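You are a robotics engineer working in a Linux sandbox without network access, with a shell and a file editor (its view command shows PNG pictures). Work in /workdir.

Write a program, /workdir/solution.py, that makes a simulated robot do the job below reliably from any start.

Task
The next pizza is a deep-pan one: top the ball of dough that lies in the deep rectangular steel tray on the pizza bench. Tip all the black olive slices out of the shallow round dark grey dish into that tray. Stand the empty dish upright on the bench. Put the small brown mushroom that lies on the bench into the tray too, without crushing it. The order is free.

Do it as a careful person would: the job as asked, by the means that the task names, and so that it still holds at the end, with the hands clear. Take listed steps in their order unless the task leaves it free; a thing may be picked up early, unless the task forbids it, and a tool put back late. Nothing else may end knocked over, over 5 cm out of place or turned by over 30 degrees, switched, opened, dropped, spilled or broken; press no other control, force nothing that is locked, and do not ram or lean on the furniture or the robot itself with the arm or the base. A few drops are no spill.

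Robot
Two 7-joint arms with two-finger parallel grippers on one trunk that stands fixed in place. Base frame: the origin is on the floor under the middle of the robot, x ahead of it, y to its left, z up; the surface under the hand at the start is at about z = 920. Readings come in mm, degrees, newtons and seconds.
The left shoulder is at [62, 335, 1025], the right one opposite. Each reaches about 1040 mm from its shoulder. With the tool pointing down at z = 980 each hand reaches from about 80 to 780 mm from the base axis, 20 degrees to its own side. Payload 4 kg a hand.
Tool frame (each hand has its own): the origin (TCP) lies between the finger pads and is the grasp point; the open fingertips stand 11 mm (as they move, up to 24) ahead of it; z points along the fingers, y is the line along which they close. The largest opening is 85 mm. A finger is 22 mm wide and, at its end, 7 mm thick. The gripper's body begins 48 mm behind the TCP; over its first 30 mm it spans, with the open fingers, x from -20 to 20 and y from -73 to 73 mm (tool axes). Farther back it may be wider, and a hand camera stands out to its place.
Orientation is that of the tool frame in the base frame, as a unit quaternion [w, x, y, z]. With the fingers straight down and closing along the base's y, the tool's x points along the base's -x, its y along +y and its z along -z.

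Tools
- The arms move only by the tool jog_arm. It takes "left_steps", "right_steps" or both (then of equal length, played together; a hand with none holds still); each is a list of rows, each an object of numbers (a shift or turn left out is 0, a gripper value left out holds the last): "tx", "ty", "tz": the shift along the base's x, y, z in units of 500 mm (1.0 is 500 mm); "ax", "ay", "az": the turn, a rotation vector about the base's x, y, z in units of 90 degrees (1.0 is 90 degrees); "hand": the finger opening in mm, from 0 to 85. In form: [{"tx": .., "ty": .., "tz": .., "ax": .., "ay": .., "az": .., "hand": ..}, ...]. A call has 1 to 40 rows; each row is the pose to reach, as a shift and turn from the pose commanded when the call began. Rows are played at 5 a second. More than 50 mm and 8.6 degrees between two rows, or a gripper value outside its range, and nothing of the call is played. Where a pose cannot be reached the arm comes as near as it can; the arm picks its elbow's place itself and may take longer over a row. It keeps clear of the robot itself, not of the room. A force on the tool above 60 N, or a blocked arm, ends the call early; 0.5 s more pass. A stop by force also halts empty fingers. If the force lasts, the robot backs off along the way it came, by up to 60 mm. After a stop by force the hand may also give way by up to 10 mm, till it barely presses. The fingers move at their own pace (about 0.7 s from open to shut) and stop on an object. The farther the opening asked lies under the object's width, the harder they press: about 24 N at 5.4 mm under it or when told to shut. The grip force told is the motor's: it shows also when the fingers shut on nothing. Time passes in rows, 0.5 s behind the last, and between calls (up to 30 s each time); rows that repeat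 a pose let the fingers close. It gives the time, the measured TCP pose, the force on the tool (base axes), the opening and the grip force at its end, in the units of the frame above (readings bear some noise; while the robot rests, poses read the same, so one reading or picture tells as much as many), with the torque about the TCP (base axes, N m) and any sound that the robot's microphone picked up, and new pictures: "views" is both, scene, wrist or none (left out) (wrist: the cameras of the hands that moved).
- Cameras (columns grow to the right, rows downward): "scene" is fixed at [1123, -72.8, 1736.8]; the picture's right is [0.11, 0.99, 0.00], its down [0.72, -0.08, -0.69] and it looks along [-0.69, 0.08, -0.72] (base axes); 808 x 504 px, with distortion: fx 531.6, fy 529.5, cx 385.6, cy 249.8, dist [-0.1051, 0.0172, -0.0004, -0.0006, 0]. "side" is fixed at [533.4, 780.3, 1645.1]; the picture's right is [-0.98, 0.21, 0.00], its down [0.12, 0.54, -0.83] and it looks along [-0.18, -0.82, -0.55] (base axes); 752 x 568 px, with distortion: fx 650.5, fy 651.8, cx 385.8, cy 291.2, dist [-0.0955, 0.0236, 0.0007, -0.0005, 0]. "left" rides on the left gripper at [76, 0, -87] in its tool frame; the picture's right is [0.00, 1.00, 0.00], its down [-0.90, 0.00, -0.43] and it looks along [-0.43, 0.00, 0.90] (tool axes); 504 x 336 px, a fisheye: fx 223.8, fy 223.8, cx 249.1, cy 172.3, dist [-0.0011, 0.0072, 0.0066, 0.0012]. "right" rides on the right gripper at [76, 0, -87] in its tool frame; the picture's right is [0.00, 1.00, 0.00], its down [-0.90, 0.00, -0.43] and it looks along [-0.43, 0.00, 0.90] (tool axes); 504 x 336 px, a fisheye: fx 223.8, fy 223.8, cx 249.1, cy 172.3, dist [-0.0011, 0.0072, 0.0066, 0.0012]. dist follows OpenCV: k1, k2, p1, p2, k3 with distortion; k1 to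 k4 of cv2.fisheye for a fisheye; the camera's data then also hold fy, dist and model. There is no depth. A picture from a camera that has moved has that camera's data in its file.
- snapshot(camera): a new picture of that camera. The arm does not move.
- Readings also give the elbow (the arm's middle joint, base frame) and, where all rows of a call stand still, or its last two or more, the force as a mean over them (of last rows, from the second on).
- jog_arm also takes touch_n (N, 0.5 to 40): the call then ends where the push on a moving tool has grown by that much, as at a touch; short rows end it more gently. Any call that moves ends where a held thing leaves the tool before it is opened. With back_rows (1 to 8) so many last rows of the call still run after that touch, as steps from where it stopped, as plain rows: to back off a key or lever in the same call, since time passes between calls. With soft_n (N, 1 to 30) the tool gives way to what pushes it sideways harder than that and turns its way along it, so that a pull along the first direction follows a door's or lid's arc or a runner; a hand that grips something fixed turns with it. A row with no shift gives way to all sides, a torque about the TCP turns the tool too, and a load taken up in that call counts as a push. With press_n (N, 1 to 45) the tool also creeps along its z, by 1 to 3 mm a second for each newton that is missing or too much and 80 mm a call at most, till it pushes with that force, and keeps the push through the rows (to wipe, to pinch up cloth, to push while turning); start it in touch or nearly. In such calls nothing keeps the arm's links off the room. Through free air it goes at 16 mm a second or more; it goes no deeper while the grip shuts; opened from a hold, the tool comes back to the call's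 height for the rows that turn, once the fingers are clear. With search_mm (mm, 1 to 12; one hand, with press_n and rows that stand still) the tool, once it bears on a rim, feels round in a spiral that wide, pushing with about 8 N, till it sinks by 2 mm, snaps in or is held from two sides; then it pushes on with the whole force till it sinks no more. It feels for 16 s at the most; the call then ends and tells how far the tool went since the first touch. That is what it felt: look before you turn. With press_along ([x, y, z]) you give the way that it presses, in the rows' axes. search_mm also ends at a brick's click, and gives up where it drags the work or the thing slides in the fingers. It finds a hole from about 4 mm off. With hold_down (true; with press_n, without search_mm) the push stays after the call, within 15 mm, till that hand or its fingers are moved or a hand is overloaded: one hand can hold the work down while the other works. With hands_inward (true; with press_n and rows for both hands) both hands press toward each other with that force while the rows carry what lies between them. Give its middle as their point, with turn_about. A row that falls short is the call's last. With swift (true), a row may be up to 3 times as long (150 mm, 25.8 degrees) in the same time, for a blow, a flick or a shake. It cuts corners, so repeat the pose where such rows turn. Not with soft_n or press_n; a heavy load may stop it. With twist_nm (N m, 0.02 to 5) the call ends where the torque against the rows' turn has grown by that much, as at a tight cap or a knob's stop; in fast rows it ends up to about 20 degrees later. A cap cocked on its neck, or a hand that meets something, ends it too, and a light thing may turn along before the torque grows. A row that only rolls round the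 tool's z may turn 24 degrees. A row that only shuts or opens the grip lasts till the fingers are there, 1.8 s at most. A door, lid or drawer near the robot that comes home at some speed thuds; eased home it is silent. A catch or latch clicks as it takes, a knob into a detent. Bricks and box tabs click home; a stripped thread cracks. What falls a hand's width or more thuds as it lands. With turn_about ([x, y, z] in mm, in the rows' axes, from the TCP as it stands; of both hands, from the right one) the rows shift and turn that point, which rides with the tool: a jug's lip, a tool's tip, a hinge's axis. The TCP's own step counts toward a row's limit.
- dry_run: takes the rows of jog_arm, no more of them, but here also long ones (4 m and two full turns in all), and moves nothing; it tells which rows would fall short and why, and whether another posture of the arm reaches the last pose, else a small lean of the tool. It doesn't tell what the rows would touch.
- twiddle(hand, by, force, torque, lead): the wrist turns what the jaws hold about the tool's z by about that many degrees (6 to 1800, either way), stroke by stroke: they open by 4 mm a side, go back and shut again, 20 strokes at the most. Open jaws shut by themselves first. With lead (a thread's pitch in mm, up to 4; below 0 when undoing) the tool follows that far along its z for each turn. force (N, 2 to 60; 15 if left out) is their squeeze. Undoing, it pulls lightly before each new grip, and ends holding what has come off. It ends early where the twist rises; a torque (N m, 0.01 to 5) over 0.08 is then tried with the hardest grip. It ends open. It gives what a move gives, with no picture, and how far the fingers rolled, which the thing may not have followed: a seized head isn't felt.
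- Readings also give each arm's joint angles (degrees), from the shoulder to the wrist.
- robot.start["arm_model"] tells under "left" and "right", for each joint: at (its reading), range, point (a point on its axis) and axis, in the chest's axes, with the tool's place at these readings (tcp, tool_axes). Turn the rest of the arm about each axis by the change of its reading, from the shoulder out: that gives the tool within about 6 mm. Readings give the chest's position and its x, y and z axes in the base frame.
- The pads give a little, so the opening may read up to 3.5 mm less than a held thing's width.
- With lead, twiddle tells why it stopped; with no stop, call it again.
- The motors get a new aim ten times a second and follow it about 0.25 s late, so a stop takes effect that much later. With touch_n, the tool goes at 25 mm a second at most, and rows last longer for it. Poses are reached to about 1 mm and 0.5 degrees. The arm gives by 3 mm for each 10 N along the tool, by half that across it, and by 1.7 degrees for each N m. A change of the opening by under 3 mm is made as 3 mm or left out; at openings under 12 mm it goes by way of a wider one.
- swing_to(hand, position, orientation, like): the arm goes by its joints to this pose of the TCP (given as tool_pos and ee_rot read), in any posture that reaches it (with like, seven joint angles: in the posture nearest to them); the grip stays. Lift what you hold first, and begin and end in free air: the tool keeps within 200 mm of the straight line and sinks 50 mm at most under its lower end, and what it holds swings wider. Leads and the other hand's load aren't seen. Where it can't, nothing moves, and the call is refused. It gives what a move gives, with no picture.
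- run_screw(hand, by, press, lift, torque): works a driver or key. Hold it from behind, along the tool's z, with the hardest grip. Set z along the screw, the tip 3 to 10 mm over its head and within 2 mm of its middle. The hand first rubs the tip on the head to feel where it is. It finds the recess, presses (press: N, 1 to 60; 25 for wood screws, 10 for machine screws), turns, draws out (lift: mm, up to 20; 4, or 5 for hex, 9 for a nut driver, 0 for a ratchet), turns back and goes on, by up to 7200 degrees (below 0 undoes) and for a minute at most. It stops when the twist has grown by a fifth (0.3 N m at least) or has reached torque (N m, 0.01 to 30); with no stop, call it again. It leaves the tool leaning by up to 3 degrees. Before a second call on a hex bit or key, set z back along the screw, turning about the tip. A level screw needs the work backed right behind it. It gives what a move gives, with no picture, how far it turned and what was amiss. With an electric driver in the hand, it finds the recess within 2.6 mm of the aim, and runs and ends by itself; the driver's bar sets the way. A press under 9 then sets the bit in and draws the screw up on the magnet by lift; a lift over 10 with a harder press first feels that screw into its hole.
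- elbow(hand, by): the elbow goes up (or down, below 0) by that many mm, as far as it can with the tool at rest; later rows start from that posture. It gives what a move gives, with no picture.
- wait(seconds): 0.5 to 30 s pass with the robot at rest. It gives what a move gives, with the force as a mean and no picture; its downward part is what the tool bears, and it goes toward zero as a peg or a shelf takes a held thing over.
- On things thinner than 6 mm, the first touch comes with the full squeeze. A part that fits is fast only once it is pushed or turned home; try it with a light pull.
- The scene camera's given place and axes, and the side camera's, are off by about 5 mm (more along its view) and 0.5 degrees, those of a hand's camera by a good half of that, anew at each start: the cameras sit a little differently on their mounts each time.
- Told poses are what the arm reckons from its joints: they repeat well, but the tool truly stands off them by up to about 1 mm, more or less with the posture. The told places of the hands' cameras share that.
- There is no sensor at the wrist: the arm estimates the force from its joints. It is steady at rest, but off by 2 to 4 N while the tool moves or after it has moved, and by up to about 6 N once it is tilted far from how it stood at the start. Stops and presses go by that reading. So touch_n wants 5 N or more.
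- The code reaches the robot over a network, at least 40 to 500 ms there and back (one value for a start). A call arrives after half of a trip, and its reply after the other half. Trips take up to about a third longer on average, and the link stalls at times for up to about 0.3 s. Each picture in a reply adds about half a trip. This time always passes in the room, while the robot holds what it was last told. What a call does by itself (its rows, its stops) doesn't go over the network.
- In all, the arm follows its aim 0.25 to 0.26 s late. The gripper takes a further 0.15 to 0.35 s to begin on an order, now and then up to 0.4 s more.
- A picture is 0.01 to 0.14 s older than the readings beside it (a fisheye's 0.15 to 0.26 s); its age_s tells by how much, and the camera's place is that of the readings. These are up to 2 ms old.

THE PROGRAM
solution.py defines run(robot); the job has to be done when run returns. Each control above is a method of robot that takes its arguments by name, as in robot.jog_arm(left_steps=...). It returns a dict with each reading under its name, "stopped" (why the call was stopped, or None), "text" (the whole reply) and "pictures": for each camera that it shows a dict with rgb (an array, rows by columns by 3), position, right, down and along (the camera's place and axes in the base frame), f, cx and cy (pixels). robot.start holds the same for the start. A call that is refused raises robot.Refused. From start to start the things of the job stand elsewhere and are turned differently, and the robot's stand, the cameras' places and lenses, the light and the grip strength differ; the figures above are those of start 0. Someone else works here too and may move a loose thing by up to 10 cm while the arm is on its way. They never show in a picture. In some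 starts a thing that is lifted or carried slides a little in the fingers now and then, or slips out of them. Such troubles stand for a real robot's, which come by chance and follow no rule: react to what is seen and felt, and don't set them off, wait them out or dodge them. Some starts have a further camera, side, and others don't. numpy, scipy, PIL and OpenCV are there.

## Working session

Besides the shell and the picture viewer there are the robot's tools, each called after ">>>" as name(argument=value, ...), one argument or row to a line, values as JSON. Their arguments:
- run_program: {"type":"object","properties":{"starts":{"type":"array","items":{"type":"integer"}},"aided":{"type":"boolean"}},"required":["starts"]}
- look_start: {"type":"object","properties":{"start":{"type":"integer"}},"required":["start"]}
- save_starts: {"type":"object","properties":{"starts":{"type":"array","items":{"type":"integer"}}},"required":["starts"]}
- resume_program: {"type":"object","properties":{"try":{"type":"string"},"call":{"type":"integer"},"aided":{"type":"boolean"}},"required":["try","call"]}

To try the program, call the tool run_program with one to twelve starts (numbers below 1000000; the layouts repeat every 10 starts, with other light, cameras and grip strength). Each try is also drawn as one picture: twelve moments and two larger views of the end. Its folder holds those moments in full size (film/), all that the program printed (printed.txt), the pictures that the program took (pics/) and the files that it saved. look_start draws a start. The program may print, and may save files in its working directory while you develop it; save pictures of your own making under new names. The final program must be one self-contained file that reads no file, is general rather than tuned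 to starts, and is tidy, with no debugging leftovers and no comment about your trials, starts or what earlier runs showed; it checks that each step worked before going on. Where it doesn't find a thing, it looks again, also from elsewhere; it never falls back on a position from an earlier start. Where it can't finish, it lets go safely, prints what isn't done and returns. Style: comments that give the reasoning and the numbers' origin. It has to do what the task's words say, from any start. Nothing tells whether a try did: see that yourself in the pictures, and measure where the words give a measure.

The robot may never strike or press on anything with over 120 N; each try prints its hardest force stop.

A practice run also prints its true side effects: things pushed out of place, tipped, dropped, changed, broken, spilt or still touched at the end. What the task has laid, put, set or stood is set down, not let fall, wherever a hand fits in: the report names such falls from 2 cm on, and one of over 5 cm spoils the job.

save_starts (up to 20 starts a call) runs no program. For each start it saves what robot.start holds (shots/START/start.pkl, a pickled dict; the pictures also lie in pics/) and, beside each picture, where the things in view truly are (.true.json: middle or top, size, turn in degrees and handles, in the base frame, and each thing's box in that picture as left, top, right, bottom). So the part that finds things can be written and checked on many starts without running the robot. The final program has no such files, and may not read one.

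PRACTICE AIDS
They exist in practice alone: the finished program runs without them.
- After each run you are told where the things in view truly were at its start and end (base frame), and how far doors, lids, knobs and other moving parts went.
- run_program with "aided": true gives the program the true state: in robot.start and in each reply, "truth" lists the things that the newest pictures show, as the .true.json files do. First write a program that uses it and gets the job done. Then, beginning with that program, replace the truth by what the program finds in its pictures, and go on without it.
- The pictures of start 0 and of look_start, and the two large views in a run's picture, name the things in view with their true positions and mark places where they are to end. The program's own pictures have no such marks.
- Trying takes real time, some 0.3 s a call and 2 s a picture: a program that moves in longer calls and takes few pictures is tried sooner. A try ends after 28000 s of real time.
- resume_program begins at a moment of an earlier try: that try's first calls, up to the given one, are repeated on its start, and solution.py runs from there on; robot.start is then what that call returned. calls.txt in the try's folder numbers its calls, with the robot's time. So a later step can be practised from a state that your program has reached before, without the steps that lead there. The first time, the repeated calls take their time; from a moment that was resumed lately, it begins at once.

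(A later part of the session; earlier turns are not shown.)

```bash
cd /workdir && cat src/f_job.py
```

```text
# ---------------------------------------------------------------- the job

FINDERS = {"tray": find_tray, "dish": find_dish, "mushroom": find_mushroom}
FREE_FINGERS = 0.25  # the grip force that fingers may read when they touch nothing


class Job:
    def __init__(self, robot):
        self.robot = robot
        self.left, self.right = self.hands = Hand(robot, "left"), Hand(robot, "right")
        self.fixed = {name: np.zeros(3) for name in robot.start["pictures"] if name not in ("left", "right")}
        self.at = {}       # where each thing was last seen
        self.dough = None  # in the tray's frame
        self.held = None   # the dish's pose in the frame of the tool that holds it
        self.bare = None   # where the mushroom lay, so that nothing else does

    # -------- looking

    def views(self):
        """New pictures from the fixed cameras and from the hands that are over the bench."""
        return ([View(self.robot.snapshot(camera=name)["pictures"][name], offset)
                 for name, offset in self.fixed.items()] + [hand.view() for hand in self.hands if not hand.parked])

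    def outlooks(self):
        """The present pictures, and then more, with an empty hand over other parts of the bench."""
        yield self.views()
        for (x, y), hand in itertools.product(((430, 200), (560, 300), (360, 420)), self.hands):
            if not hand.still_holds:
                hand.swing(hand.downward((x, y * hand.sign, 1180), 30))
                yield self.views()
                hand.park()

    def search(self, name):
        """Find a thing again: first round its last place, then anywhere, then from elsewhere."""
        for views in self.outlooks():
            for near in [self.at[name], None] if name in self.at else [None]:
                found = FINDERS[name](views, near)
                if found is not None:
                    self.at[name] = found
                    return views
        raise Trouble(f"the {name} can't be found")

    def survey(self):
        """Find tray and dough, and line the fixed cameras up with the more exact ones on the hands."""
        views = self.search("tray")
        for name, view in zip(self.fixed, views):
            alone = find_tray([view], self.at["tray"])
            if alone is not None and apart(alone, self.at["tray"]) < 30:
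                self.fixed[name][:2] = (self.at["tray"] - alone)[:2]
        for name in ("dish", "mushroom"):
            found = FINDERS[name](views)
            if found is not None:
                self.at[name] = found
        for views in itertools.chain([views], self.outlooks()):
            self.dough = find_dough(views, self.at["tray"])
            if self.dough is not None:
                return
        raise Trouble("no dough is seen in the tray")

    def where(self, name):
        if name not in self.at:
            self.search(name)
        return self.at[name]

    def clear_the_way(self, hand):
        (self.left if hand is self.right else self.right).park()

    def close_in(self, hand, name, plan, look):
        """Go through the poses that plan() gives, looking at the thing from each and following it.

        The last pose is held till a look confirms the one before. If the thing turns out to have
        been moved, the hand rises, it is searched for and the plan is made anew."""
        for _ in range(4):
            self.clear_the_way(hand)
            first = self.at[name]
            stages = plan()
            hand.rise()
            for count, stage in enumerate(stages + stages[-1:] * 2, 1):
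                before = self.at[name]
                hand.move(hand.route(shifted(stage, np.r_[(before - first)[:2], 0])), mm=30)
                seen = look(before)
                if seen is None or apart(seen, before) > 13:  # thrice the cameras' usual error
                    break
                self.at[name] = seen
                if count >= len(stages) and apart(seen, before) < 5:
                    return shifted(stage, np.r_[(seen - first)[:2], 0])
            hand.rise()
            self.search(name)
        raise Trouble(f"the {name} is never where it was just seen")

    def let_go(self, hand, put_back, opening):
        """Open the fingers, but not in the air: what they still hold is put back, or else lowered where it is."""
        for set_down in (put_back, hand.lower):
            try:
                if hand.holds():
                    set_down()
                break
            except (Trouble, self.robot.Refused) as trouble:
                print("Setting down broke off:", trouble)
        hand.still_holds = None
        hand.grip(opening)

    # -------- the mushroom

    def move_mushroom(self):
        hand = self.left if self.where("mushroom")[1] > self.at["tray"][1] - 100 else self.right
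        hand.grip(PINCH_OPENING)

        def plan():
            grasp = plan_pinch(hand, self.at["mushroom"], self.at["tray"], self.at.get("dish"))
            return [hand.within_reach(backed(grasp, mm)) for mm in (150, 100, 65, 35)]

        def look(near):
            return find_mushroom([hand.view()], near, within=40)

        def put_back():
            if hand.gap(grasp) > 80:
                hand.rise()
                hand.move(hand.route(hand.within_reach(shifted(grasp, (SAFE_Z - PINCH_Z) * Z))))
            hand.move([grasp], mm=5, touch=8)

        grasp = backed(self.close_in(hand, "mushroom", plan, look), -35)
        if self.bare is None:
            self.bare = grasp[0][:2]
        try:
            if hand.move([grasp], mm=5, touch=8):
                raise Trouble("the hand met something on its way down to the mushroom")
            seen = look(self.at["mushroom"])
            if seen is None or apart(seen, self.at["mushroom"]) > 13:
                raise Trouble("the mushroom was moved at the last moment")
            self.pinch(hand)
            self.lay_mushroom(hand, grasp)
        finally:
            self.let_go(hand, put_back, 2 * CAP_RADIUS + 14)
            self.at["mushroom"] = hand.pose()[0][:2]
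            hand.move([hand.within_reach(backed(hand.pose(), 40))], mm=20)
            hand.rise(SAFE_Z + 30)

    @staticmethod
    def pinch(hand):
        """Shut on the cap just hard enough. It dents from 7 N on and pushes back by up to 3.5 N a mm,
        so the opening goes down by 1 mm a time, and by half that once in touch, till 1.5 N show.
        The jaws can't make such small steps directly, so each begins from wider."""
        opening = 2 * CAP_RADIUS - 0.5
        while opening > 38:  # lying on its side it is 44 mm wide
            hand.grip(opening)
            force = hand.read("finger_force")
            if force >= 1.5:
                return
            hand.grip(opening + 5)
            opening -= 0.5 if force > FREE_FINGERS else 1
        raise Trouble("the fingers found no mushroom")

    def lay_mushroom(self, hand, grasp):
        depths = []

        def holds():
            depth = mushroom_in_hand(hand.view())
            depths.extend([] if depth is None else [depth])
            return depth is not None or hand.read("finger_force") > 2 * FREE_FINGERS

        def slid():
            """How far it has slid toward the fingertips."""
            if not holds():
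                raise Trouble("the mushroom is not in the fingers")
            return np.clip(depths[-1] - depths[0], 0, 15) if depths else 0

        def plan():
            spot = plan_spot(hand, self.at["tray"], self.dough, PINCH_Z)
            return [hand.within_reach(shifted(spot, mm * Z)) for mm in (165, 120, 80)]

        slid()
        hand.still_holds = holds
        for back in (18, 65):
            hand.move([hand.within_reach(backed(grasp, back))], mm=15)
            if slid() > 8:  # over half way to the tips: taking it anew is safer than carrying it on
                raise Trouble("the mushroom slides in the fingers")
        above = self.close_in(hand, "tray", plan, lambda near: find_tray(self.views(), near))
        height = PINCH_Z + TRAY_FLOOR + slid()
        if hand.move([hand.downward(np.r_[above[0][:2], height], hand.twist(above))], mm=5, touch=8):
            raise Trouble("the hand met something in the tray")
        hand.still_holds = None

    def mushroom_is_in_tray(self):
        self.search("mushroom")
        spot = place(inverse(tray_pose(self.at["tray"])), np.r_[self.at["mushroom"], 0])
        return bool(np.all(np.abs(spot[:2]) < TRAY_HALF - TRAY_FLANGE))

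    # -------- the dish

    def hand_for_dish(self):
        """Bring the arm that is better placed for the pour over the dish; if it can't do it, the other."""
        dish, tray = self.where("dish"), self.at["tray"]
        for hand in sorted(self.hands, key=lambda hand: -slack(hand, dish, tray)):
            self.clear_the_way(hand)
            with contextlib.suppress(self.robot.Refused):
                hand.swing(shifted(wall_grasp(hand, dish), 210 * Z), POURING_POSTURE)
                if plan_wall_grasp(hand, dish, tray):
                    return hand
        raise Trouble("neither arm can take the dish and tip it")

    def move_dish(self):
        hand = self.hand_for_dish()
        hand.grip(WALL_OPENING)

        def plan():
            grasp = plan_wall_grasp(hand, self.at["dish"], self.at["tray"])
            if grasp is None:
                raise Trouble(f"the {hand.side} arm can no longer take the dish")
            return [shifted(backed(grasp, 46), mm * Z) for mm in (110, 65, 30, 0)]  # ends 10 mm over the rim

        grasp = backed(self.close_in(hand, "dish", plan, lambda near: dish_up_close(hand.view(), near)), -46)
        home = compose(grasp, inverse(wall_grip(hand)))
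        try:
            self.take_wall(hand, grasp)
            self.lift_dish(hand, home)
            self.pour(hand)
        finally:
            self.let_go(hand, lambda: self.stand_dish(hand, home), WALL_OPENING - 4)
            hand.move([backed(hand.pose(), 50)], mm=12)
            hand.rise(SAFE_Z + 30)

    def take_wall(self, hand, grasp):
        """First shut on the bare top of the wall, which centres the dish. Then slide down the wall
        nearly shut, which pushes the olives aside instead of pinching one."""
        for back, opening in ((18, WALL_OPENING), (0, 13)):
            if hand.read("width") < opening - 3:
                hand.grip(opening)
            if hand.move([backed(grasp, back)], mm=5, touch=8):
                raise Trouble("a finger met something at the dish")
            hand.grip(0)
            if not 2 < hand.read("width") < 8.5:  # the wall is 5 mm thick
                raise Trouble(f"the fingers shut to {hand.read('width')} mm, so not on the dish's wall")
        # The dish's pose is known now, so what the camera makes of it is the camera's own error.
        self.held = inverse(wall_grip(hand))
        hand.camera_offset = np.zeros(3)
        view = hand.view()
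        seen = fit_rim(view, self.held, np.c_[view.axes @ view.tool[1], np.zeros((3, 3))], (10, 10, 18))
        if seen is None:
            raise Trouble("the dish doesn't lie in the fingers as it should")
        hand.camera_offset = self.held[0] - seen[0]
        hand.still_holds = lambda: hand.read("width") > 1

    def measure_dish(self, hand):
        """Between flat pads the wall can slide out along the fingers and pivot about their closing line."""
        if not hand.holds():
            raise Trouble("the dish slipped out of the fingers")
        view = hand.view()
        ways = np.array([[0, 0, 1, 0, 0, 0], [0, 0, 0, 0, 0.5, 0]])
        self.held = fit_rim(view, shifted(inverse(wall_grip(hand)), 10 * Z), ways, (14, 60)) or self.held
        return view

    def carry(self, hand, way, **how):
        """Move the dish through these poses of its own, however it lies in the fingers."""
        return hand.move([compose(pose, inverse(self.held)) for pose in way], **how)

    def tilt(self, hand):
        return tilt_of(compose(hand.pose(), self.held)[1][:, 2])

    def tip_to(self, hand, tilt, degrees, lift=0):
        tilts = np.linspace(max(self.tilt(hand), 20), tilt, 2 + int(abs(tilt - self.tilt(hand)) / 10))
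        self.carry(hand, [tipped(hand, self.at["tray"], t, lift) for t in tilts], mm=22, degrees=degrees)

    def right_dish(self, hand):
        """Turn the dish back, higher than before, since it may hang lower in the fingers by now."""
        self.measure_dish(hand)
        self.tip_to(hand, 20, 6, lift=25)
        return self.measure_dish(hand)

    def clear_place(self, home):
        with contextlib.suppress(Trouble):  # better to go by the last sight of the tray than to keep the dish aloft
            self.search("tray")
        return plan_stand(home, self.at["tray"], home[0][:2] if self.bare is None else self.bare)

    def lift_dish(self, hand, home):
        """Try the hold just off the bench, where a slip would spill nothing, and then go up."""
        clear = self.clear_place(home)
        self.carry(hand, [shifted(home, 4 * Z), shifted(clear, 15 * Z)], mm=8)
        self.measure_dish(hand)
        if self.tilt(hand) > 15:  # a sound hold sags by up to 6 degrees
            raise Trouble("the dish sags in the fingers")
        self.carry(hand, [shifted(clear, CARRY * Z)], mm=20)

    def pour(self, hand):
        for stroke in (20, 32, 44):
            # The olives begin to run at about 60 degrees; before each stage dish and tray are looked at again.
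            for tilt, degrees in ((20, 4), (55, 5), (FULL_TILT, 3)):
                self.measure_dish(hand)
                self.search("tray")
                self.tip_to(hand, tilt, degrees)
            # A level shake throws off what hangs on the lip. A hard one turns the dish in the fingers,
            # so it begins gently; a slice that stayed slides back into view as the dish is righted.
            pose = compose(hand.pose(), self.held)
            self.carry(hand, [shifted(pose, stroke * np.cross(Z, pose[1][:, 1])), pose] * 3, mm=stroke + 2)
            view = self.right_dish(hand)
            if not olives_in(view, compose(view.tool, self.held)):
                return

    def stand_dish(self, hand, home):
        """Stand the dish back where it stood, level, and feel it land."""
        if self.tilt(hand) > 40:
            self.right_dish(hand)
        if compose(hand.pose(), self.held)[0][2] > RIM_Z + 40:
            home = self.clear_place(home)
            for height in (CARRY, 60, 20):
                self.carry(hand, [shifted(home, height * Z)], mm=22, degrees=5)
                self.measure_dish(hand)
        # Its height in the fingers is known to 8 mm, so by 12 mm under its old place it stands for sure.
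        self.carry(hand, [shifted(home, 12 * Z), shifted(home, -12 * Z)], mm=2.5, degrees=1.5, touch=6)
        self.at["dish"] = home[0][:2]

    def dish_is_empty(self):
        """Look into the dish from above; its rim is found only if it stands upright on the bench."""
        hand = next((hand for hand in self.hands if not hand.parked), self.right)

        def plan():  # with the camera about over the middle, the fingers hide nothing of it
            over = hand.downward(np.r_[self.at["dish"], SAFE_Z + 30], hand.twist(hand.pose()))
            return [shifted(over, -50 * over[1][:, 0])]

        self.search("dish")
        self.close_in(hand, "dish", plan, lambda near: dish_up_close(hand.view(), near))
        return not olives_in(hand.view(), standing(self.at["dish"]))

    # -------- the whole

    def insist(self, action, is_done):
        """Do a step, look whether it is done, and repeat it if not."""
        for _ in range(4):
            try:
                action()
            except (Trouble, self.robot.Refused) as trouble:
                print("Broke off:", trouble)
            if is_done():
                return
        raise Trouble("four attempts failed")


def run(robot):
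    def step(name, action, *arguments):
        try:
            action(*arguments)
        except (Trouble, robot.Refused) as trouble:
            print(f"NOT done: {name}: {trouble}")
            return False
        print("Done:", name)
        return True

    job = Job(robot)
    if step("finding the tray with the dough", job.survey):
        step("putting the mushroom into the tray", job.insist, job.move_mushroom, job.mushroom_is_in_tray)
        step("emptying the dish into the tray and standing it back", job.insist, job.move_dish, job.dish_is_empty)
    else:
        print("NOT done: the mushroom and the olives; nothing was touched")
    for hand in job.hands:
        step(f"taking the {hand.side} hand away", hand.park)
```

```bash
cd /workdir && cat src/b_vision.py src/c_find.py src/e_plan.py
```

```text
# ---------------------------------------------------------------- pictures

EDGE = 0.03  # the step in log brightness per pixel that counts as half an edge; grain stays under it


class View:
    """One picture with its camera; for a hand's camera also the tool's pose and opening."""

    def __init__(self, picture, offset=0.0, tool=None, opening=None):
        self.camera, self.tool = picture, tool
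        self.position = np.array(picture["position"], float) + offset
        self.axes = np.array([picture["right"], picture["down"], picture["along"]], float)
        # In the logarithm a step counts alike in light and shade; the 20 tames the grain in black.
        colour = np.log(cv2.GaussianBlur(picture["rgb"].astype(np.float32), (0, 0), 0.7) + 20)
        self.grey = colour.mean(axis=2)
        self.slope = np.dstack(np.gradient(self.grey)[::-1])
        self.free = np.ones(self.grey.shape, np.uint8)
        if tool is not None:
            # Left out: the black beyond the fisheye's round picture, and the hand's own fingers.
            rows, columns = np.indices(self.grey.shape)
            self.free[np.hypot(columns - picture["cx"], rows - picture["cy"]) > 0.5 * self.grey.shape[1]] = 0
            fingers = gripper_points(opening, 2.5)
            pixels = self.project(place(tool, fingers[fingers[:, 2] > -78])).astype(int)
            self.free[tuple(np.clip(pixels[:, ::-1], 0, np.subtract(self.free.shape, 1)).T)] = 0
            self.free = cv2.erode(self.free, np.ones((9, 9), np.uint8))
        # Most of the room is steel and stone: the lit half gives the camera's exposure and colour cast.
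        lit = (self.free > 0) & (self.grey >= np.median(self.grey[self.free > 0]))
        red, green, blue = np.moveaxis(colour, -1, 0)
        self.grey, self.warmth, self.green = (
            a - np.median(a[lit]) for a in (self.grey, red - blue, green - (red + blue) / 2))

    def project(self, points):
        """Pixels of points in the base frame; far outside the picture for what lies beside the lens."""
        camera = self.camera
        x, y, z = np.moveaxis((points - self.position) @ self.axes.T, -1, 0)
        k = list(camera.get("dist", [])) + [0] * 5
        radius = np.hypot(x, y) + 1e-9
        angle = np.arctan2(radius, z)
        if camera.get("model") == "fisheye":
            angle = np.minimum(angle, 1.5)
            scale = angle * np.polyval([k[3], k[2], k[1], k[0], 1], angle ** 2) / radius
            u, v = x * scale, y * scale
        else:
            scale = np.tan(np.minimum(angle, 0.95)) / radius  # beyond that the lens model folds back
            x, y = x * scale, y * scale
            r2 = x * x + y * y
            scale = np.polyval([k[4], k[1], k[0], 1], r2)
            u = x * scale + 2 * k[2] * x * y + k[3] * (r2 + 2 * x * x)
            v = y * scale + 2 * k[3] * x * y + k[2] * (r2 + 2 * y * y)
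        return np.stack([camera["cx"] + camera["f"] * u,
                         camera["cy"] + camera.get("fy", camera["f"]) * v], axis=-1).astype(np.float32)

    def sample(self, image, pixels):
        """The image's values at a list or a grid of pixels, and whether the room is seen there."""
        if pixels.ndim == 2:
            return tuple(a[0] for a in self.sample(image, pixels[None]))
        return (cv2.remap(image, pixels, None, cv2.INTER_LINEAR, borderMode=cv2.BORDER_REPLICATE),
                cv2.remap(self.free, pixels, None, cv2.INTER_NEAREST) > 0)

    def error(self, point):
        """How far off this camera may put a point: the task's figures for its mount, plus a pixel."""
        mount, slant = (3.0, 0.005) if self.tool is not None else (7.0, 0.009)
        return mount + np.linalg.norm(point - self.position) * (slant + 1 / self.camera["f"])


def level_grid(middle, reach, height, cell):
    steps = [np.arange(-r, r + cell / 2, cell) for r in np.broadcast_to(reach, 2)]
    return np.stack(np.meshgrid(middle[0] + steps[0], middle[1] + steps[1], height, indexing="ij"), -1)[:, :, 0]


def cell_of(grid):
    return np.linalg.norm(grid[1, 0] - grid[0, 0])


def outline_match(view, grid, outline, yaws):
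    """For each yaw and cell: the share of an outline laid there that falls on edges running along it.

    Edges count by their direction alone, since steel is now lighter and now darker than what is
    behind it. A direction is kept as a complex number of twice its angle, which drops its sign."""
    cell = cell_of(grid)
    pixels = view.project(grid)
    slope, seen = view.sample(view.slope, pixels)
    by_x, by_y = ((slope * step).sum(axis=2) for step in np.gradient(pixels, axis=(0, 1)))
    strength = (slope ** 2).sum(axis=2)
    field = seen * strength / (strength + EDGE ** 2) * np.exp(2j * np.arctan2(by_y, by_x))
    shape = [fft.next_fast_len(n) for n in field.shape]
    spectrum = fft.fft2(ndimage.gaussian_filter(field, 0.7).astype(np.complex64), shape)
    for yaw in yaws:
        points, normals = (a @ turn(Z, yaw).T for a in outline)
        stencil = np.zeros(shape, np.complex64)
        np.add.at(stencil, tuple(np.rint(points[:, :2] / cell).astype(int).T), (normals @ [1, 1j, 0]) ** 2)
        yield fft.ifft2(spectrum * fft.fft2(stencil).conj()).real[:len(field), :field.shape[1]] / len(points)


def ring_mean(values, seen, grid, inner, outer):
    """Round each cell, the mean of what is seen between two radii; it fades where little is seen."""
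    cell = cell_of(grid)
    steps = cell * np.arange(-int(outer / cell), int(outer / cell) + 1)
    radius = np.hypot(*np.meshgrid(steps, steps))
    ring = ((inner <= radius) & (radius <= outer)).astype(np.float32)
    total, share = (cv2.filter2D(a.astype(np.float32), -1, ring / ring.sum(), borderType=cv2.BORDER_CONSTANT)
                    for a in (values * seen, seen))
    return total / np.maximum(share, 0.6)


# ---------------------------------------------------------------- finding the things

def agree(views, grid, scores, least):
    """Where the cameras together see a thing: (x, y, index of its variant), or None.

    scores holds for each view an array over variants and cells. Each view's peaks are widened by
    its error before they are summed; those that score `least` there are then averaged, the
    exact cameras counting most. What only looks alike lies at another height, and falls apart."""
    cell = cell_of(grid)
    plays = [int(1.5 * view.error(grid.mean(axis=(0, 1))) / cell) + 1 for view in views]
    total = sum(ndimage.maximum_filter(np.maximum(score, 0) ** 2, (1, 2 * play + 1, 2 * play + 1))
                for score, play in zip(scores, plays))
    variant, i, j = np.unravel_index(total.argmax(), total.shape)
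    places, weights = [], []
    for view, score, play in zip(views, scores, plays):
        window = np.s_[max(i - 2 * play, 0):i + 2 * play + 1, max(j - 2 * play, 0):j + 2 * play + 1]
        peak = score[variant][window]
        if peak.max() >= least:
            places.append(grid[window][peak >= 0.97 * peak.max()].mean(axis=0))
            weights.append((peak.max() / view.error(places[-1])) ** 2)
    return np.r_[np.average(places, axis=0, weights=weights)[:2], variant] if places else None


def search_grid(near, size, height, cell, within=MOVED_BY):
    """Round a thing's last place as far as it may have been moved, or else all that the arms reach."""
    if near is None:
        return level_grid((500, 0), np.add((350, 600), size), height, 1.5 * cell)
    return level_grid(near, within + size, height, cell)


def find_tray(views, near=None):
    """The tray's (x, y, yaw), by the two edges of its flange, which lie 2 mm under its rounded top."""
    grid = search_grid(near, TRAY_HALF[0] + 15, TRAY_Z - 2, 2.5)
    yaws = np.arange(0, 180, 2.5) if near is None else near[2] + np.arange(-35, 36, 2.5)
    scores = [np.array(list(outline_match(view, grid, flange(), yaws))) for view in views]
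    found = agree(views, grid, scores, 0.35)
    return None if found is None else np.r_[found[:2], yaws[int(found[2])]]


def find_dish(views, near=None):
    """The middle of the upright dish, by its rim. Among other bowls it is the one that is dark inside."""
    grid = search_grid(near, DISH_RADIUS, RIM_Z, 1.5)
    scores = []
    for view in views:
        score = next(outline_match(view, grid, circle(DISH_RADIUS, 180), [0]))
        if near is None:
            # Olives are half as bright as the lit room (-0.7 in the logarithm), cheese as bright as it.
            inside = ring_mean(*view.sample(view.grey, view.project(grid - 20 * Z)), grid, 0, 45)
            score = score * np.clip(inside / -0.45, 0, 1)
        scores.append(score[None])
    found = agree(views, grid, scores, 0.5)
    return None if found is None else found[:2]


def brown(view):
    """0 to 1 for the mushroom's hue. Its cap's warmth is 0.45, its pale underside's 0.15; olives and
    sauce have less green than it, oil and crust more."""
    warmth = (np.clip(view.warmth / 0.15, 0, 1) + np.clip(view.warmth / 0.4, 0, 1)) / 2
    return warmth * np.clip(2 - np.abs(view.green - 0.08 * view.warmth) / 0.025, 0, 1)


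def blob_match(view, values, grid, radius):
    """For each cell: by how much a disc there stands out against the ring round it."""
    values, seen = view.sample(values, view.project(grid))
    return (ring_mean(values, seen, grid, 0, radius) - ring_mean(values, seen, grid, radius + 2, radius + 16))[None]


def find_mushroom(views, near=None, within=MOVED_BY):
    """The middle of the mushroom: a brown spot of its size with nothing brown round it.

    In full view it scores over 0.7. The end of a wooden handle can come near that, so a
    weaker spot is believed only close to where the mushroom was."""
    grid = search_grid(near, CAP_RADIUS, BENCH_Z + CAP_LEVEL, 1.5, within)
    scores = [blob_match(view, brown(view), grid, CAP_RADIUS) for view in views]
    found = agree(views, grid, scores, 0.68 if near is None else 0.4)
    return None if found is None else found[:2]


def mushroom_in_hand(view):
    """How far ahead of the TCP the mushroom sits in the fingers; None if it isn't there.

    The camera looks at the fingers from the side, so what lies farther out shows nearer to it."""
    grid = level_grid((0, 0), 70, 0, 1.5)
    score = blob_match(view, brown(view), place(view.tool, grid), CAP_RADIUS)[0]
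    x, y, _ = grid[score >= score.max() - 0.02].mean(axis=0)
    depth = x * CAMERA[2] / (x - CAMERA[0])
    return depth if score.max() > 0.35 and abs(y) < 12 and abs(depth) < 30 else None


def find_dough(views, tray):
    """The middle of the dough in the tray's frame: it is brighter and yellower than the steel round it."""
    grid = level_grid(tray, TRAY_HALF[0], BENCH_Z + DOUGH_HEIGHT / 2, 3)
    fits = (np.abs(place(inverse(tray_pose(tray)), grid)[..., :2]) < TRAY_HALF - TRAY_FLANGE - DOUGH_RADIUS).all(2)
    scores = [fits * blob_match(view, 3 * view.warmth + 8 * view.green + 0.3 * view.grey, grid, DOUGH_RADIUS)
              for view in views]
    found = agree(views, grid, scores, 0.2)
    return None if found is None else place(inverse(tray_pose(tray)), np.r_[found[:2], 0])[:2]


def fit_rim(view, dish, ways, spans):
    """Move the dish's pose so that its rim lies best on the edges of a close picture; None if it won't.

    Poses are in the frame of the camera's own tool. Each of `ways` is a shift and a turn about the TCP
    in degrees; it is tried up to its span either way, in steps of 2, then of 0.5. Each pixel of the
    rim counts alike, so the near side, where the fingers are, counts most."""
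    rim = place(dish, circle(DISH_RADIUS, 100)[0])
    best = np.zeros(6)
    for spans, step in ((spans, 2), ([2] * len(spans), 0.5)):
        tries = best + np.array(list(itertools.product(*(np.arange(-s, s + 0.1, step) for s in spans)))) @ ways
        turns = Rotation.from_rotvec(tries[:, 3:], degrees=True).as_matrix()
        pixels = view.project(place(view.tool, rim @ turns.transpose(0, 2, 1) + tries[:, None, :3]))
        along = np.roll(pixels, 1, axis=1) - np.roll(pixels, -1, axis=1)
        length = np.linalg.norm(along, axis=2) + 1e-6
        slope, seen = view.sample(view.slope, pixels)
        strength, drift = (slope ** 2).sum(axis=2), ((slope * along).sum(axis=2) / length) ** 2
        on_edge = (strength - 2 * drift) / (strength + EDGE ** 2)
        score = (on_edge * seen * length).sum(axis=1) / ((seen * length).sum(axis=1) + 50)
        best = tries[score.argmax()]
    if score.max() < 0.5:  # the rim scores about 0.8, chance up to 0.4
        return None
    return compose((best[:3], turns[score.argmax()]), dish)


def dish_up_close(view, near):
    """The middle of the dish on the bench, if it still stands about at `near`.

    A camera's place is least sure along its view, so that error is fitted too and then taken out."""
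    ways = np.array([X, Y, view.axes[2]]) @ view.tool[1]
    dish = fit_rim(view, compose(inverse(view.tool), standing(near)), np.c_[ways, 0 * ways], (14, 14, 18))
    if dish is None:
        return None
    middle = compose(view.tool, dish)[0]
    return (middle - view.axes[2] * (middle[2] - RIM_Z) / view.axes[2, 2])[:2]


def olives_in(view, dish):
    """Whether olives lie in the dish: small rings have fine edges that run every way, which
    neither the glaze's soft highlights nor the one sharp edge round its floor have."""
    inside = np.zeros_like(view.free)
    cv2.fillPoly(inside, [view.project(place(dish, circle(DISH_RADIUS - 14)[0])).astype(np.int32)], 1)
    size = 4 * view.camera["f"] / np.linalg.norm(place(dish, -DISH_HEIGHT * Z) - view.position)  # 4 mm
    down, right = np.gradient(view.grey - ndimage.gaussian_filter(view.grey, size / 2))
    slope = (right + 1j * down) * (inside & view.free)
    field = slope ** 2 / (np.abs(slope) ** 2 + EDGE ** 2)
    every_way = ndimage.gaussian_filter(np.abs(field), size) - np.abs(ndimage.gaussian_filter(field, size))
    return every_way.max() > 0.45  # a single slice gives 0.6, the bare dish up to 0.3


# ---------------------------------------------------------------- where the hands go

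PINCH_OPENING = 72.0  # 11 mm of play on each side of the cap
WALL_OPENING = 26.0   # 10 mm of play on each side of the dish's wall; the lower finger still clears the bench
TWISTS = np.arange(30, 331, 10)


def plan_pinch(hand, mushroom, tray, dish):
    """The grasp on the mushroom that keeps the hand, and its camera's sight, clear of tray and dish."""
    points = np.vstack([gripper_points(PINCH_OPENING, 12), np.linspace(CAMERA, CAP_RADIUS * X, 12)])
    options = []
    for twist, lean in itertools.product(TWISTS, (0, -15, 15, -30, 30, -45, 45)):
        pose = hand.downward(np.r_[mushroom, PINCH_Z], twist, lean)
        room = clearance(place(pose, points), tray, dish=dish)
        options.append((min(room, 15) - abs(lean) / 3 - abs(twist - 90) / 100, room, pose))
    _, room, pose = max(options, key=lambda option: option[0])
    if room < 2:
        raise Trouble("no hand fits round the mushroom")
    return pose


def plan_spot(hand, tray, dough, height):
    """The pose in the tray that leaves most room round hand and mushroom, with little turning to get there."""
    cap = circle(CAP_RADIUS, 12)[0] - 15 * Z
    points = np.vstack([gripper_points(2 * CAP_RADIUS + 14, 16), cap * [1, 1, -1]])
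    now = hand.twist(hand.pose())
    options = []
    for spot in place(tray_pose(tray), level_grid((0, 0), (96, 72), height - TRAY_Z, 12).reshape(-1, 3)):
        if clearance(spot + cap, tray, dough) > 12:
            for twist in TWISTS[::2]:
                pose = hand.downward(spot, twist)
                room = clearance(place(pose, points), tray, dough)
                effort = tilt_of(-pose[1][:, 2]) + abs(twist - now) / 60 + apart(spot, hand.shoulder) / 40
                options.append((min(room, 20) - effort, room, pose))
    _, room, pose = max(options, key=lambda option: option[0], default=(0, 0, None))
    if room < 5:
        raise Trouble("there is no room for the mushroom in the tray")
    return pose


def wall_grip(hand):
    """The tool's pose on the dish's wall, in the dish's frame, whose x points to the pouring lip.

    The fingers lie along the wall, 35 mm deep. They hold it 140 degrees from the lip: out of the
    olives' way, with the weight hanging nearly along them while it pours, and the camera on top."""
    out = turn(Z, 140 * hand.sign) @ X
    up = np.sin(np.radians(WALL_LEAN)) * out + np.cos(np.radians(WALL_LEAN)) * Z
    camera = hand.sign * np.cross(Z, out)
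    return (DISH_RADIUS - 2) * out - 11 * up, np.c_[camera, np.cross(camera, up), -up]


FULL_TILT = 132  # the last slices catch on the lip and hang there up to about 125 degrees
CARRY = TRAY_Z + 30 - BENCH_Z  # the lift that takes the dish's bottom 30 mm over the flange
FOLDED = 275  # the least distance from shoulder to wrist; the elbow's stop is at 243
# The pour swings the elbow half way round the shoulder's upright axis. Begun from these joint angles,
# that takes the first joint toward its middle; in the mirror posture it would run into its stop.
POURING_POSTURE = [110, 30, 70, 100, -15, 60, 55]


def tipped(hand, tray, tilt, lift=0):
    """The dish's pose over the tray at this tilt.

    It pours toward the arm's own side, which the wrist can follow well past the upright. The lip
    stays 25 mm short of the middle, as the olives fly on. It sinks to just above the flange as
    soon as the dish's bottom has risen clear of it, and rises again as the hand comes down."""
    heading = turn(Z, hand.sign * np.interp(tilt, (20, 60, 120), (40, 60, 80)))
    height = TRAY_Z + lift + np.interp(tilt, (20, 45, 65, 110, FULL_TILT), (64, 26, 8, 8, 30))
    axes = heading @ turn(Y, tilt)
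    pose = np.r_[tray[:2], height] - 25 * heading[:, 0] - DISH_RADIUS * axes[:, 0], axes
    # The tray is wide enough to bring the lip up to 40 mm nearer where the arm is too short.
    tool = compose(pose, wall_grip(hand))
    nearer = (hand.shoulder - hand.wrist(tool)) * [1, 1, 0]
    return shifted(pose, np.clip(1.2 * (hand.stretch(tool) - hand.reach), 0, 40) * nearer / np.linalg.norm(nearer))


def wall_grasp(hand, dish, yaw=40):
    """At a yaw of 40 degrees the grasp lies on the side of the dish that faces the robot."""
    return compose(standing(dish, hand.sign * yaw), wall_grip(hand))


def slack(hand, dish, tray):
    """How far the arm stays from being folded up at the dish and from being stretched out over the tray."""
    return min(hand.stretch(wall_grasp(hand, dish)) - FOLDED,
               hand.reach - hand.stretch(compose(tipped(hand, tray, 45), wall_grip(hand))))


def plan_wall_grasp(hand, dish, tray):
    """A grasp from which the arm, in the posture that it has, can do the whole pour; or None."""
    pour = [compose(tipped(hand, tray, tilt), wall_grip(hand)) for tilt in (20, 45, 65, 90, 110, FULL_TILT)]
    for yaw in (40, 55, 25, 70, 10):
        grasp = wall_grasp(hand, dish, yaw)
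        if (hand.stretch(grasp) > FOLDED and clearance(place(grasp, gripper_points(WALL_OPENING, 12)), tray) > 10
                and hand.can([shifted(grasp, CARRY * Z), grasp, shifted(grasp, CARRY * Z)] + pour)):
            return grasp
    return None


def plan_stand(dish, tray, bare):
    """The dish's pose on the bench from which it goes straight up past the tray's flange.

    That is its own place, unless it and the tray have been moved together. It then gives way by
    preference toward `bare`, where nothing lies, and hardly toward the robot, where the bench ends."""
    spots = level_grid(dish[0], (20, 400), RIM_Z, 5).reshape(-1, 3)
    spots = spots[beside_tray(spots, tray) > DISH_RADIUS + 12]
    way = np.linalg.norm(spots - dish[0], axis=1) + 0.5 * np.linalg.norm(spots[:, :2] - bare, axis=1)
    return spots[way.argmin()], dish[1]
```

```bash
cd /workdir && cat dev/hook.py; echo ------; cat dev/e2.py; echo ------; cat dev/t25.py; echo -----; cat dev/t32.py; ls runs | tail -20
```

```text
# ---- practice hook
import pickle as _pickle
_run = run
_MODE = set("@MODE@".split())
class _Spy:
    def __init__(s, robot):
        s._r = robot; s.log = []; s.start = dict(robot.start); s.Refused = robot.Refused; s.t = 0
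        if 'noside' in _MODE: s.start['pictures'] = {k: v for k, v in s.start['pictures'].items() if k != 'side'}
    def __getattr__(s, name):
        f = getattr(s._r, name)
        def call(**kw):
            import sys
            fr = sys._getframe(1); tag = []
            while fr and fr.f_code.co_name not in ('run', 'insist', 'step'): tag.append(fr.f_code.co_name); fr = fr.f_back
            r = f(**kw); s.t = r.get('time_s', s.t)
            s.log.append(('/'.join(tag[::-1]), {**r, 'call': name, 'kw': kw}))
            if r.get('stopped') and 'stand_dish' not in tag and 'pinch' not in tag: print('   stop', s.t, '/'.join(tag[::-1]), r['stopped'][:90])
            if 'outlooks' in tag and name == 'swing_to': print('   outlook', s.t, '/'.join(tag[::-1]))
            return r
        return call
def run(robot):
    spy = _Spy(robot); spy.log.append(('start', dict(robot.start)))
    try: _run(spy)
    finally: _pickle.dump(spy.log, open('log.pkl', 'wb'))
------

def run(robot):
    T = {t['name']: t for t in (robot.start['truth']['things'] if isinstance(robot.start['truth'], dict) else robot.start['truth'])}
    m = np.array(T['mushroom']['centre'][:2]); hand = Hand(robot, 'left')
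    hand.grip(72)
    def g(o, n=1):
        t = hand.reply['time_s']
        r = hand.reply = robot.jog_arm(left_steps=[{"hand": float(o)}] * n)
        return f"{r['left_width']}/{r['left_finger_force']}{'STOP' if r['stopped'] else ''}({r['time_s']-t:.1f})"
    def w(s=1.0):
        r = hand.reply = robot.wait(seconds=s); return f"{r['left_width']}/{r['left_finger_force']}"
    for k, (twist, A) in enumerate(PLAN):
        p = hand.downward(np.r_[m, PINCH_Z], twist)
        hand.move(hand.route(shifted(p, 70 * Z)) + [p])
        out = []
        for a in A:
            g(a + 7); out.append(f"{a}: {g(a)} {w()} {w()}")
        g(72); print(twist, ' | '.join(out))
        hand.move([shifted(p, 70 * Z)])
PLAN = [(50, (48.5, 46, 46, 46, 48.5)), (110, (48.5, 46.5, 46.5, 46.5, 48.5)), (170, (48.5, 47, 47, 47, 48.5))]
------
from load import *
cur=None
for run_,tag,r in logs(sys.argv[1]):
    if run_!=cur: print('\n'+run_,end=' '); cur=run_
    if r.get('call')=='jog_arm':
        side='left' if 'left_steps' in r['kw'] else 'right'
        if 'pinch' in tag:
            o=r['kw'][side+'_steps'][0]['hand']
            if o<50: print(f"[{o}:{r[side+'_width']}/{r[side+'_finger_force']}]",end=' ')
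        elif 'lay_mush' in tag: print(r[side+'_finger_force'],end=' ')
-----
from load import *
ims=[]
for pat in sys.argv[1:]:
    print(pat); n=0; prev=None
    for run_,tag,r in logs(pat):
        if 'pinch' in tag:
            o=r['kw'].get('left_steps',[{}])[0].get('hand')
            print('  ',r['time_s'],r['call'],o,r['left_width'],r['left_finger_force'],np.round(r['left_ft_force'],1),(r.get('stopped') or '')[:70])
        elif r.get('call')=='snapshot' and ('holds' in tag or tag=='move_mushroom/look/view') and n<3:
            n+=1; x=truth(r)['mushroom']; print('  ',r['time_s'],tag[-30:],r['left_width'],r['left_finger_force'],np.round(r['left_tool_pos']),{k:x[k] for k in x if k not in('box','name')})
            im=cv2.resize(r['pictures']['left']['rgb'][140:300,150:350],None,fx=2.5,fy=2.5,interpolation=cv2.INTER_CUBIC)
            cv2.putText(im,f"{pat} {r['time_s']:.1f}",(5,15),0,0.5,(255,255,0),1); ims.append(im)
sheet(ims,3)
025_start17
025_start18
025_start19
026_start20
026_start21
026_start22
026_start23
026_start24
026_start25
026_start26
026_start27
026_start28
026_start29
027_start24
028_start18
028_start20
028_start21
028_start25
028_start27
028_start28
```

```bash
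cd /workdir && for d in runs/028_*; do echo $d; cat $d/printed.txt | cut -c1-400; done; cd dev; python3 t25.py '026_*' | cut -c1-330
```

```text
runs/028_start18
50 48.5: 48.7/1.1(1.2) 48.7/0.5 48.7/0.5 | 46: 47.7/3.4(1.1) 47.7/2.9 47.7/2.9 | 46: 48.0/3.0(1.1) 48.0/2.9 48.0/2.7 | 46: 45.3/16.0(1.4) 47.7/2.3 47.1/3.5 | 48.5: 48.7/0.3(1.3) 48.7/0.5 49.3/0.5
110 48.5: 48.7/0.2(1.3) 48.7/0.1 48.7/0.1 | 46.5: 47.7/2.2STOP(2.2) 47.7/1.5 47.7/1.3 | 46.5: 47.1/2.7(1.5) 47.1/3.0 47.1/2.3 | 46.5: 47.7/1.9(1.3) 47.7/1.4 47.7/1.4 | 48.5: 48.4/0.2(1.3) 48.4/0.8 48.4/0.4
170 48.5: 48.4/0.2(1.3) 48.4/0.0 48.4/0.2 | 47: 47.7/0.7(1.1) 47.7/0.3 47.7/0.3 | 47: 47.7/0.0(1.2) 47.7/0.3 47.7/0.3 | 47: 47.1/0.8(1.3) 47.1/0.3 47.1/0.7 | 48.5: 49.3/0.1(1.1) 49.3/0.2 49.3/0.0
runs/028_start20
50 48.5: 48.8/0.8(1.5) 48.8/1.6 48.8/1.0 | 46: 47.6/3.4(1.4) 47.6/3.1 47.6/3.2 | 46: 47.6/3.4(1.5) 48.1/3.3 47.6/3.2 | 46: 48.1/3.3(1.7) 48.1/2.9 48.1/3.7 | 48.5: 48.8/1.0(1.5) 48.8/0.5 48.8/0.5
110 48.5: 48.8/0.0(1.4) 48.8/0.1 48.8/0.1 | 46.5: 48.1/1.2(1.3) 48.1/1.9 48.1/2.1 | 46.5: 47.6/1.5(1.4) 47.6/2.3 47.6/2.2 | 46.5: 47.6/2.2(1.4) 47.6/2.5 47.6/2.2 | 48.5: 49.2/0.1(1.5) 49.2/0.0 49.2/0.0
170 48.5: 49.2/0.1(1.4) 49.2/0.2 49.2/0.1 | 47: 47.6/0.2(1.4) 47.6/0.9 47.6/0.4 | 47: 47.6/0.6(1.4) 47.6/0.5 47.6/0.2 | 47: 48.1/0.3(1.4) 48.1/0.6 47.6/0.2 | 48.5: 48.8/0.0(1.4) 48.8/0.1 48.8/0.0
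runs/028_start21
50 48.5: 48.4/0.4(1.0) 48.4/0.6 48.4/0.3 | 46: 46.0/0.2STOP(2.1) 47.2/1.8 47.2/2.4 | 46: 47.2/2.0(1.2) 47.2/2.3 47.2/2.5 | 46: 47.2/2.6(1.2) 47.2/2.4 47.2/2.8 | 48.5: 48.8/0.1(1.2) 48.8/0.0 48.8/0.1
110 48.5: 49.2/1.5(1.4) 49.2/0.9 49.2/0.2 | 46.5: 48.4/2.6STOP(2.2) 48.0/2.7 48.0/3.2 | 46.5: 48.0/2.6(1.0) 48.0/2.6 48.0/2.8 | 46.5: 48.0/2.3(1.2) 48.0/2.6 48.0/2.5 | 48.5: 49.2/1.2(1.1) 49.2/0.8 49.2/1.5
170 48.5: 48.8/0.0(1.2) 48.8/0.0 48.8/0.0 | 47: 47.6/1.1(1.0) 47.6/1.6 47.6/1.3 | 47: 47.6/0.8(1.3) 47.6/0.8 47.6/0.9 | 47: 48.0/0.6(1.3) 48.0/0.7 48.0/0.4 | 48.5: 48.8/0.0(1.2) 48.8/0.0 48.8/0.1
runs/028_start25
50 48.5: 48.6/1.0(1.5) 48.6/1.1 48.6/0.7 | 46: 46.7/3.9(1.7) 46.7/3.5 46.7/4.0 | 46: 47.1/3.7(1.5) 47.1/4.2 47.1/3.9 | 46: 47.1/4.3(1.7) 47.1/4.4 47.1/4.3 | 48.5: 48.3/0.3(1.5) 48.3/0.2 48.3/0.2
110 48.5: 48.3/0.0(1.3) 48.3/0.1 48.3/0.1 | 46.5: 47.1/1.4(1.5) 47.1/0.9 47.1/1.2 | 46.5: 47.1/1.2(1.4) 47.1/1.4 47.1/0.8 | 46.5: 47.1/1.0(1.3) 47.1/0.4 47.1/1.0 | 48.5: 49.0/0.1(1.5) 49.0/0.0 49.0/0.0
170 48.5: 49.0/0.0(1.5) 49.0/0.1 49.0/0.5 | 47: 45.2/24.3(1.3) 47.5/0.0 47.5/0.0 | 47: 47.5/0.1(1.4) 47.5/0.0 47.5/0.1 | 47: 47.5/0.0(1.5) 47.5/0.1 47.5/0.0 | 48.5: 48.3/0.0(1.3) 48.3/0.0 48.3/0.0
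runs/028_start27
50 48.5: 48.3/0.1(1.0) 48.3/0.1 48.3/0.1 | 46: 44.0/23.5(2.0) 46.4/0.0 46.4/0.1 | 46: 46.4/0.0(1.2) 46.4/0.0 46.4/0.0 | 46: 46.4/0.0(1.2) 46.4/0.0 46.4/0.1 | 48.5: 48.3/0.1(1.3) 48.3/0.0 48.3/0.0
110 48.5: 48.3/0.0(1.2) 48.3/0.1 48.3/0.1 | 46.5: 47.2/1.9(1.2) 47.2/1.7 47.2/1.8 | 46.5: 56.3/0.1STOP(1.8) 47.2/1.5 47.2/1.9 | 46.5: 46.4/4.4(1.0) 46.4/4.0 46.4/4.2 | 48.5: 48.8/0.0(1.0) 48.8/0.0 48.8/0.2
170 48.5: 48.8/0.2(1.3) 48.8/0.6 48.8/0.5 | 47: 46.7/3.3(1.1) 46.7/3.5 46.7/3.9 | 47: 48.0/1.3(1.3) 48.0/1.4 48.0/1.5 | 47: 46.7/3.9(1.5) 46.7/3.8 46.7/4.1 | 48.5: 48.8/0.1(1.2) 48.8/0.1 48.8/0.1
runs/028_start28
50 48.5: 48.8/1.2(1.2) 48.8/0.9 48.8/1.0 | 46: 47.2/5.0(1.4) 47.2/4.3 47.2/4.9 | 46: 45.9/24.8(1.2) 46.5/0.9 46.5/0.1 | 46: 46.5/0.1(1.2) 46.5/0.0 46.5/0.0 | 48.5: 48.5/0.1(1.0) 48.5/0.1 48.5/0.1
110 48.5: 48.5/0.1(1.2) 48.5/0.1 48.5/0.0 | 46.5: 46.9/1.3(1.3) 47.2/0.9 47.2/1.4 | 46.5: 47.2/1.0(1.2) 47.2/0.7 47.2/1.4 | 46.5: 47.2/0.8(1.2) 47.2/0.6 47.2/0.5 | 48.5: 49.2/0.1(1.0) 49.2/0.0 49.2/0.1
170 48.5: 49.2/0.0(1.2) 49.2/0.1 49.2/0.0 | 47: 47.2/0.4(1.1) 47.2/0.1 47.2/0.4 | 47: 47.2/0.2(1.2) 47.2/0.8 47.2/0.1 | 47: 47.2/0.0(1.2) 47.2/0.1 47.2/0.1 | 48.5: 48.5/0.0(1.2) 48.5/0.0 48.5/0.1

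026_start20 [49.5:49.2/0.2] [48.5:48.8/0.5] [48.0:48.8/0.6] [47.5:46.7/21.2] 1.1 1.4 1.5 1.5 1.4 1.0 1.3 
026_start21 [49.5:49.2/0.1] [48.5:48.4/0.3] [48.0:48.4/0.1] [47.0:49.6/0.0] [46.5:47.2/0.5] [46.0:46.8/1.3] [45.5:46.4/1.7] 1.5 1.6 1.5 1.9 1.8 1.6 1.6 
026_start22 [49.5:49.2/0.1] [48.5:48.8/1.2] [48.0:48.8/0.3] [47.5:48.4/1.5] 1.2 1.2 0.8 1.5 1.2 1.1 1.5 
026_start23 [49.5:49.3/0.0] [48.5:48.8/0.1] [47.5:48.0/1.5] 0.6 1.1 1.0 1.6 0.8 1.2 1.2 
026_start24 [49.5:49.2/0.1] [48.5:48.8/0.3] [48.0:48.8/0.2] [47.0:49.6/0.0] [46.0:45.9/0.2] [45.0:45.5/1.3] [44.5:45.1/1.5] 1.3 1.4 1.9 1.3 1.4 1.4 2.2 
026_start25 [49.5:49.0/0.1] [48.5:48.3/0.1] [47.5:47.5/0.1] [46.5:46.7/0.6] [46.0:46.4/1.4] [45.5:46.4/2.6] 2.8 2.4 2.6 2.2 2.4 1.9 2.2 
026_start26 [49.5:49.1/0.2] [48.5:48.9/0.8] [48.0:48.9/0.7] [47.5:48.4/2.0] 2.0 1.2 1.2 1.4 2.1 1.4 1.6 
026_start27 [49.5:49.6/0.3] [49.0:49.6/0.6] [48.5:48.8/0.9] [48.0:48.3/2.3] 1.8 1.7 1.5 1.9 1.5 1.0 1.9 1.8 
026_start28 [49.5:49.2/0.0] [48.5:48.8/0.7] [48.0:48.8/0.1] [47.0:47.9/2.6] 2.1 2.7 2.3 2.1 2.9 2.6 2.5 
026_start29 [49.5:49.2/0.1] [48.5:48.3/0.0] [47.5:47.7/0.2] [46.5:47.1/1.0] [46.0:46.8/1.7] 1.7 1.8 2.1 1.6 2.2 1.6 1.5 2.3 
```

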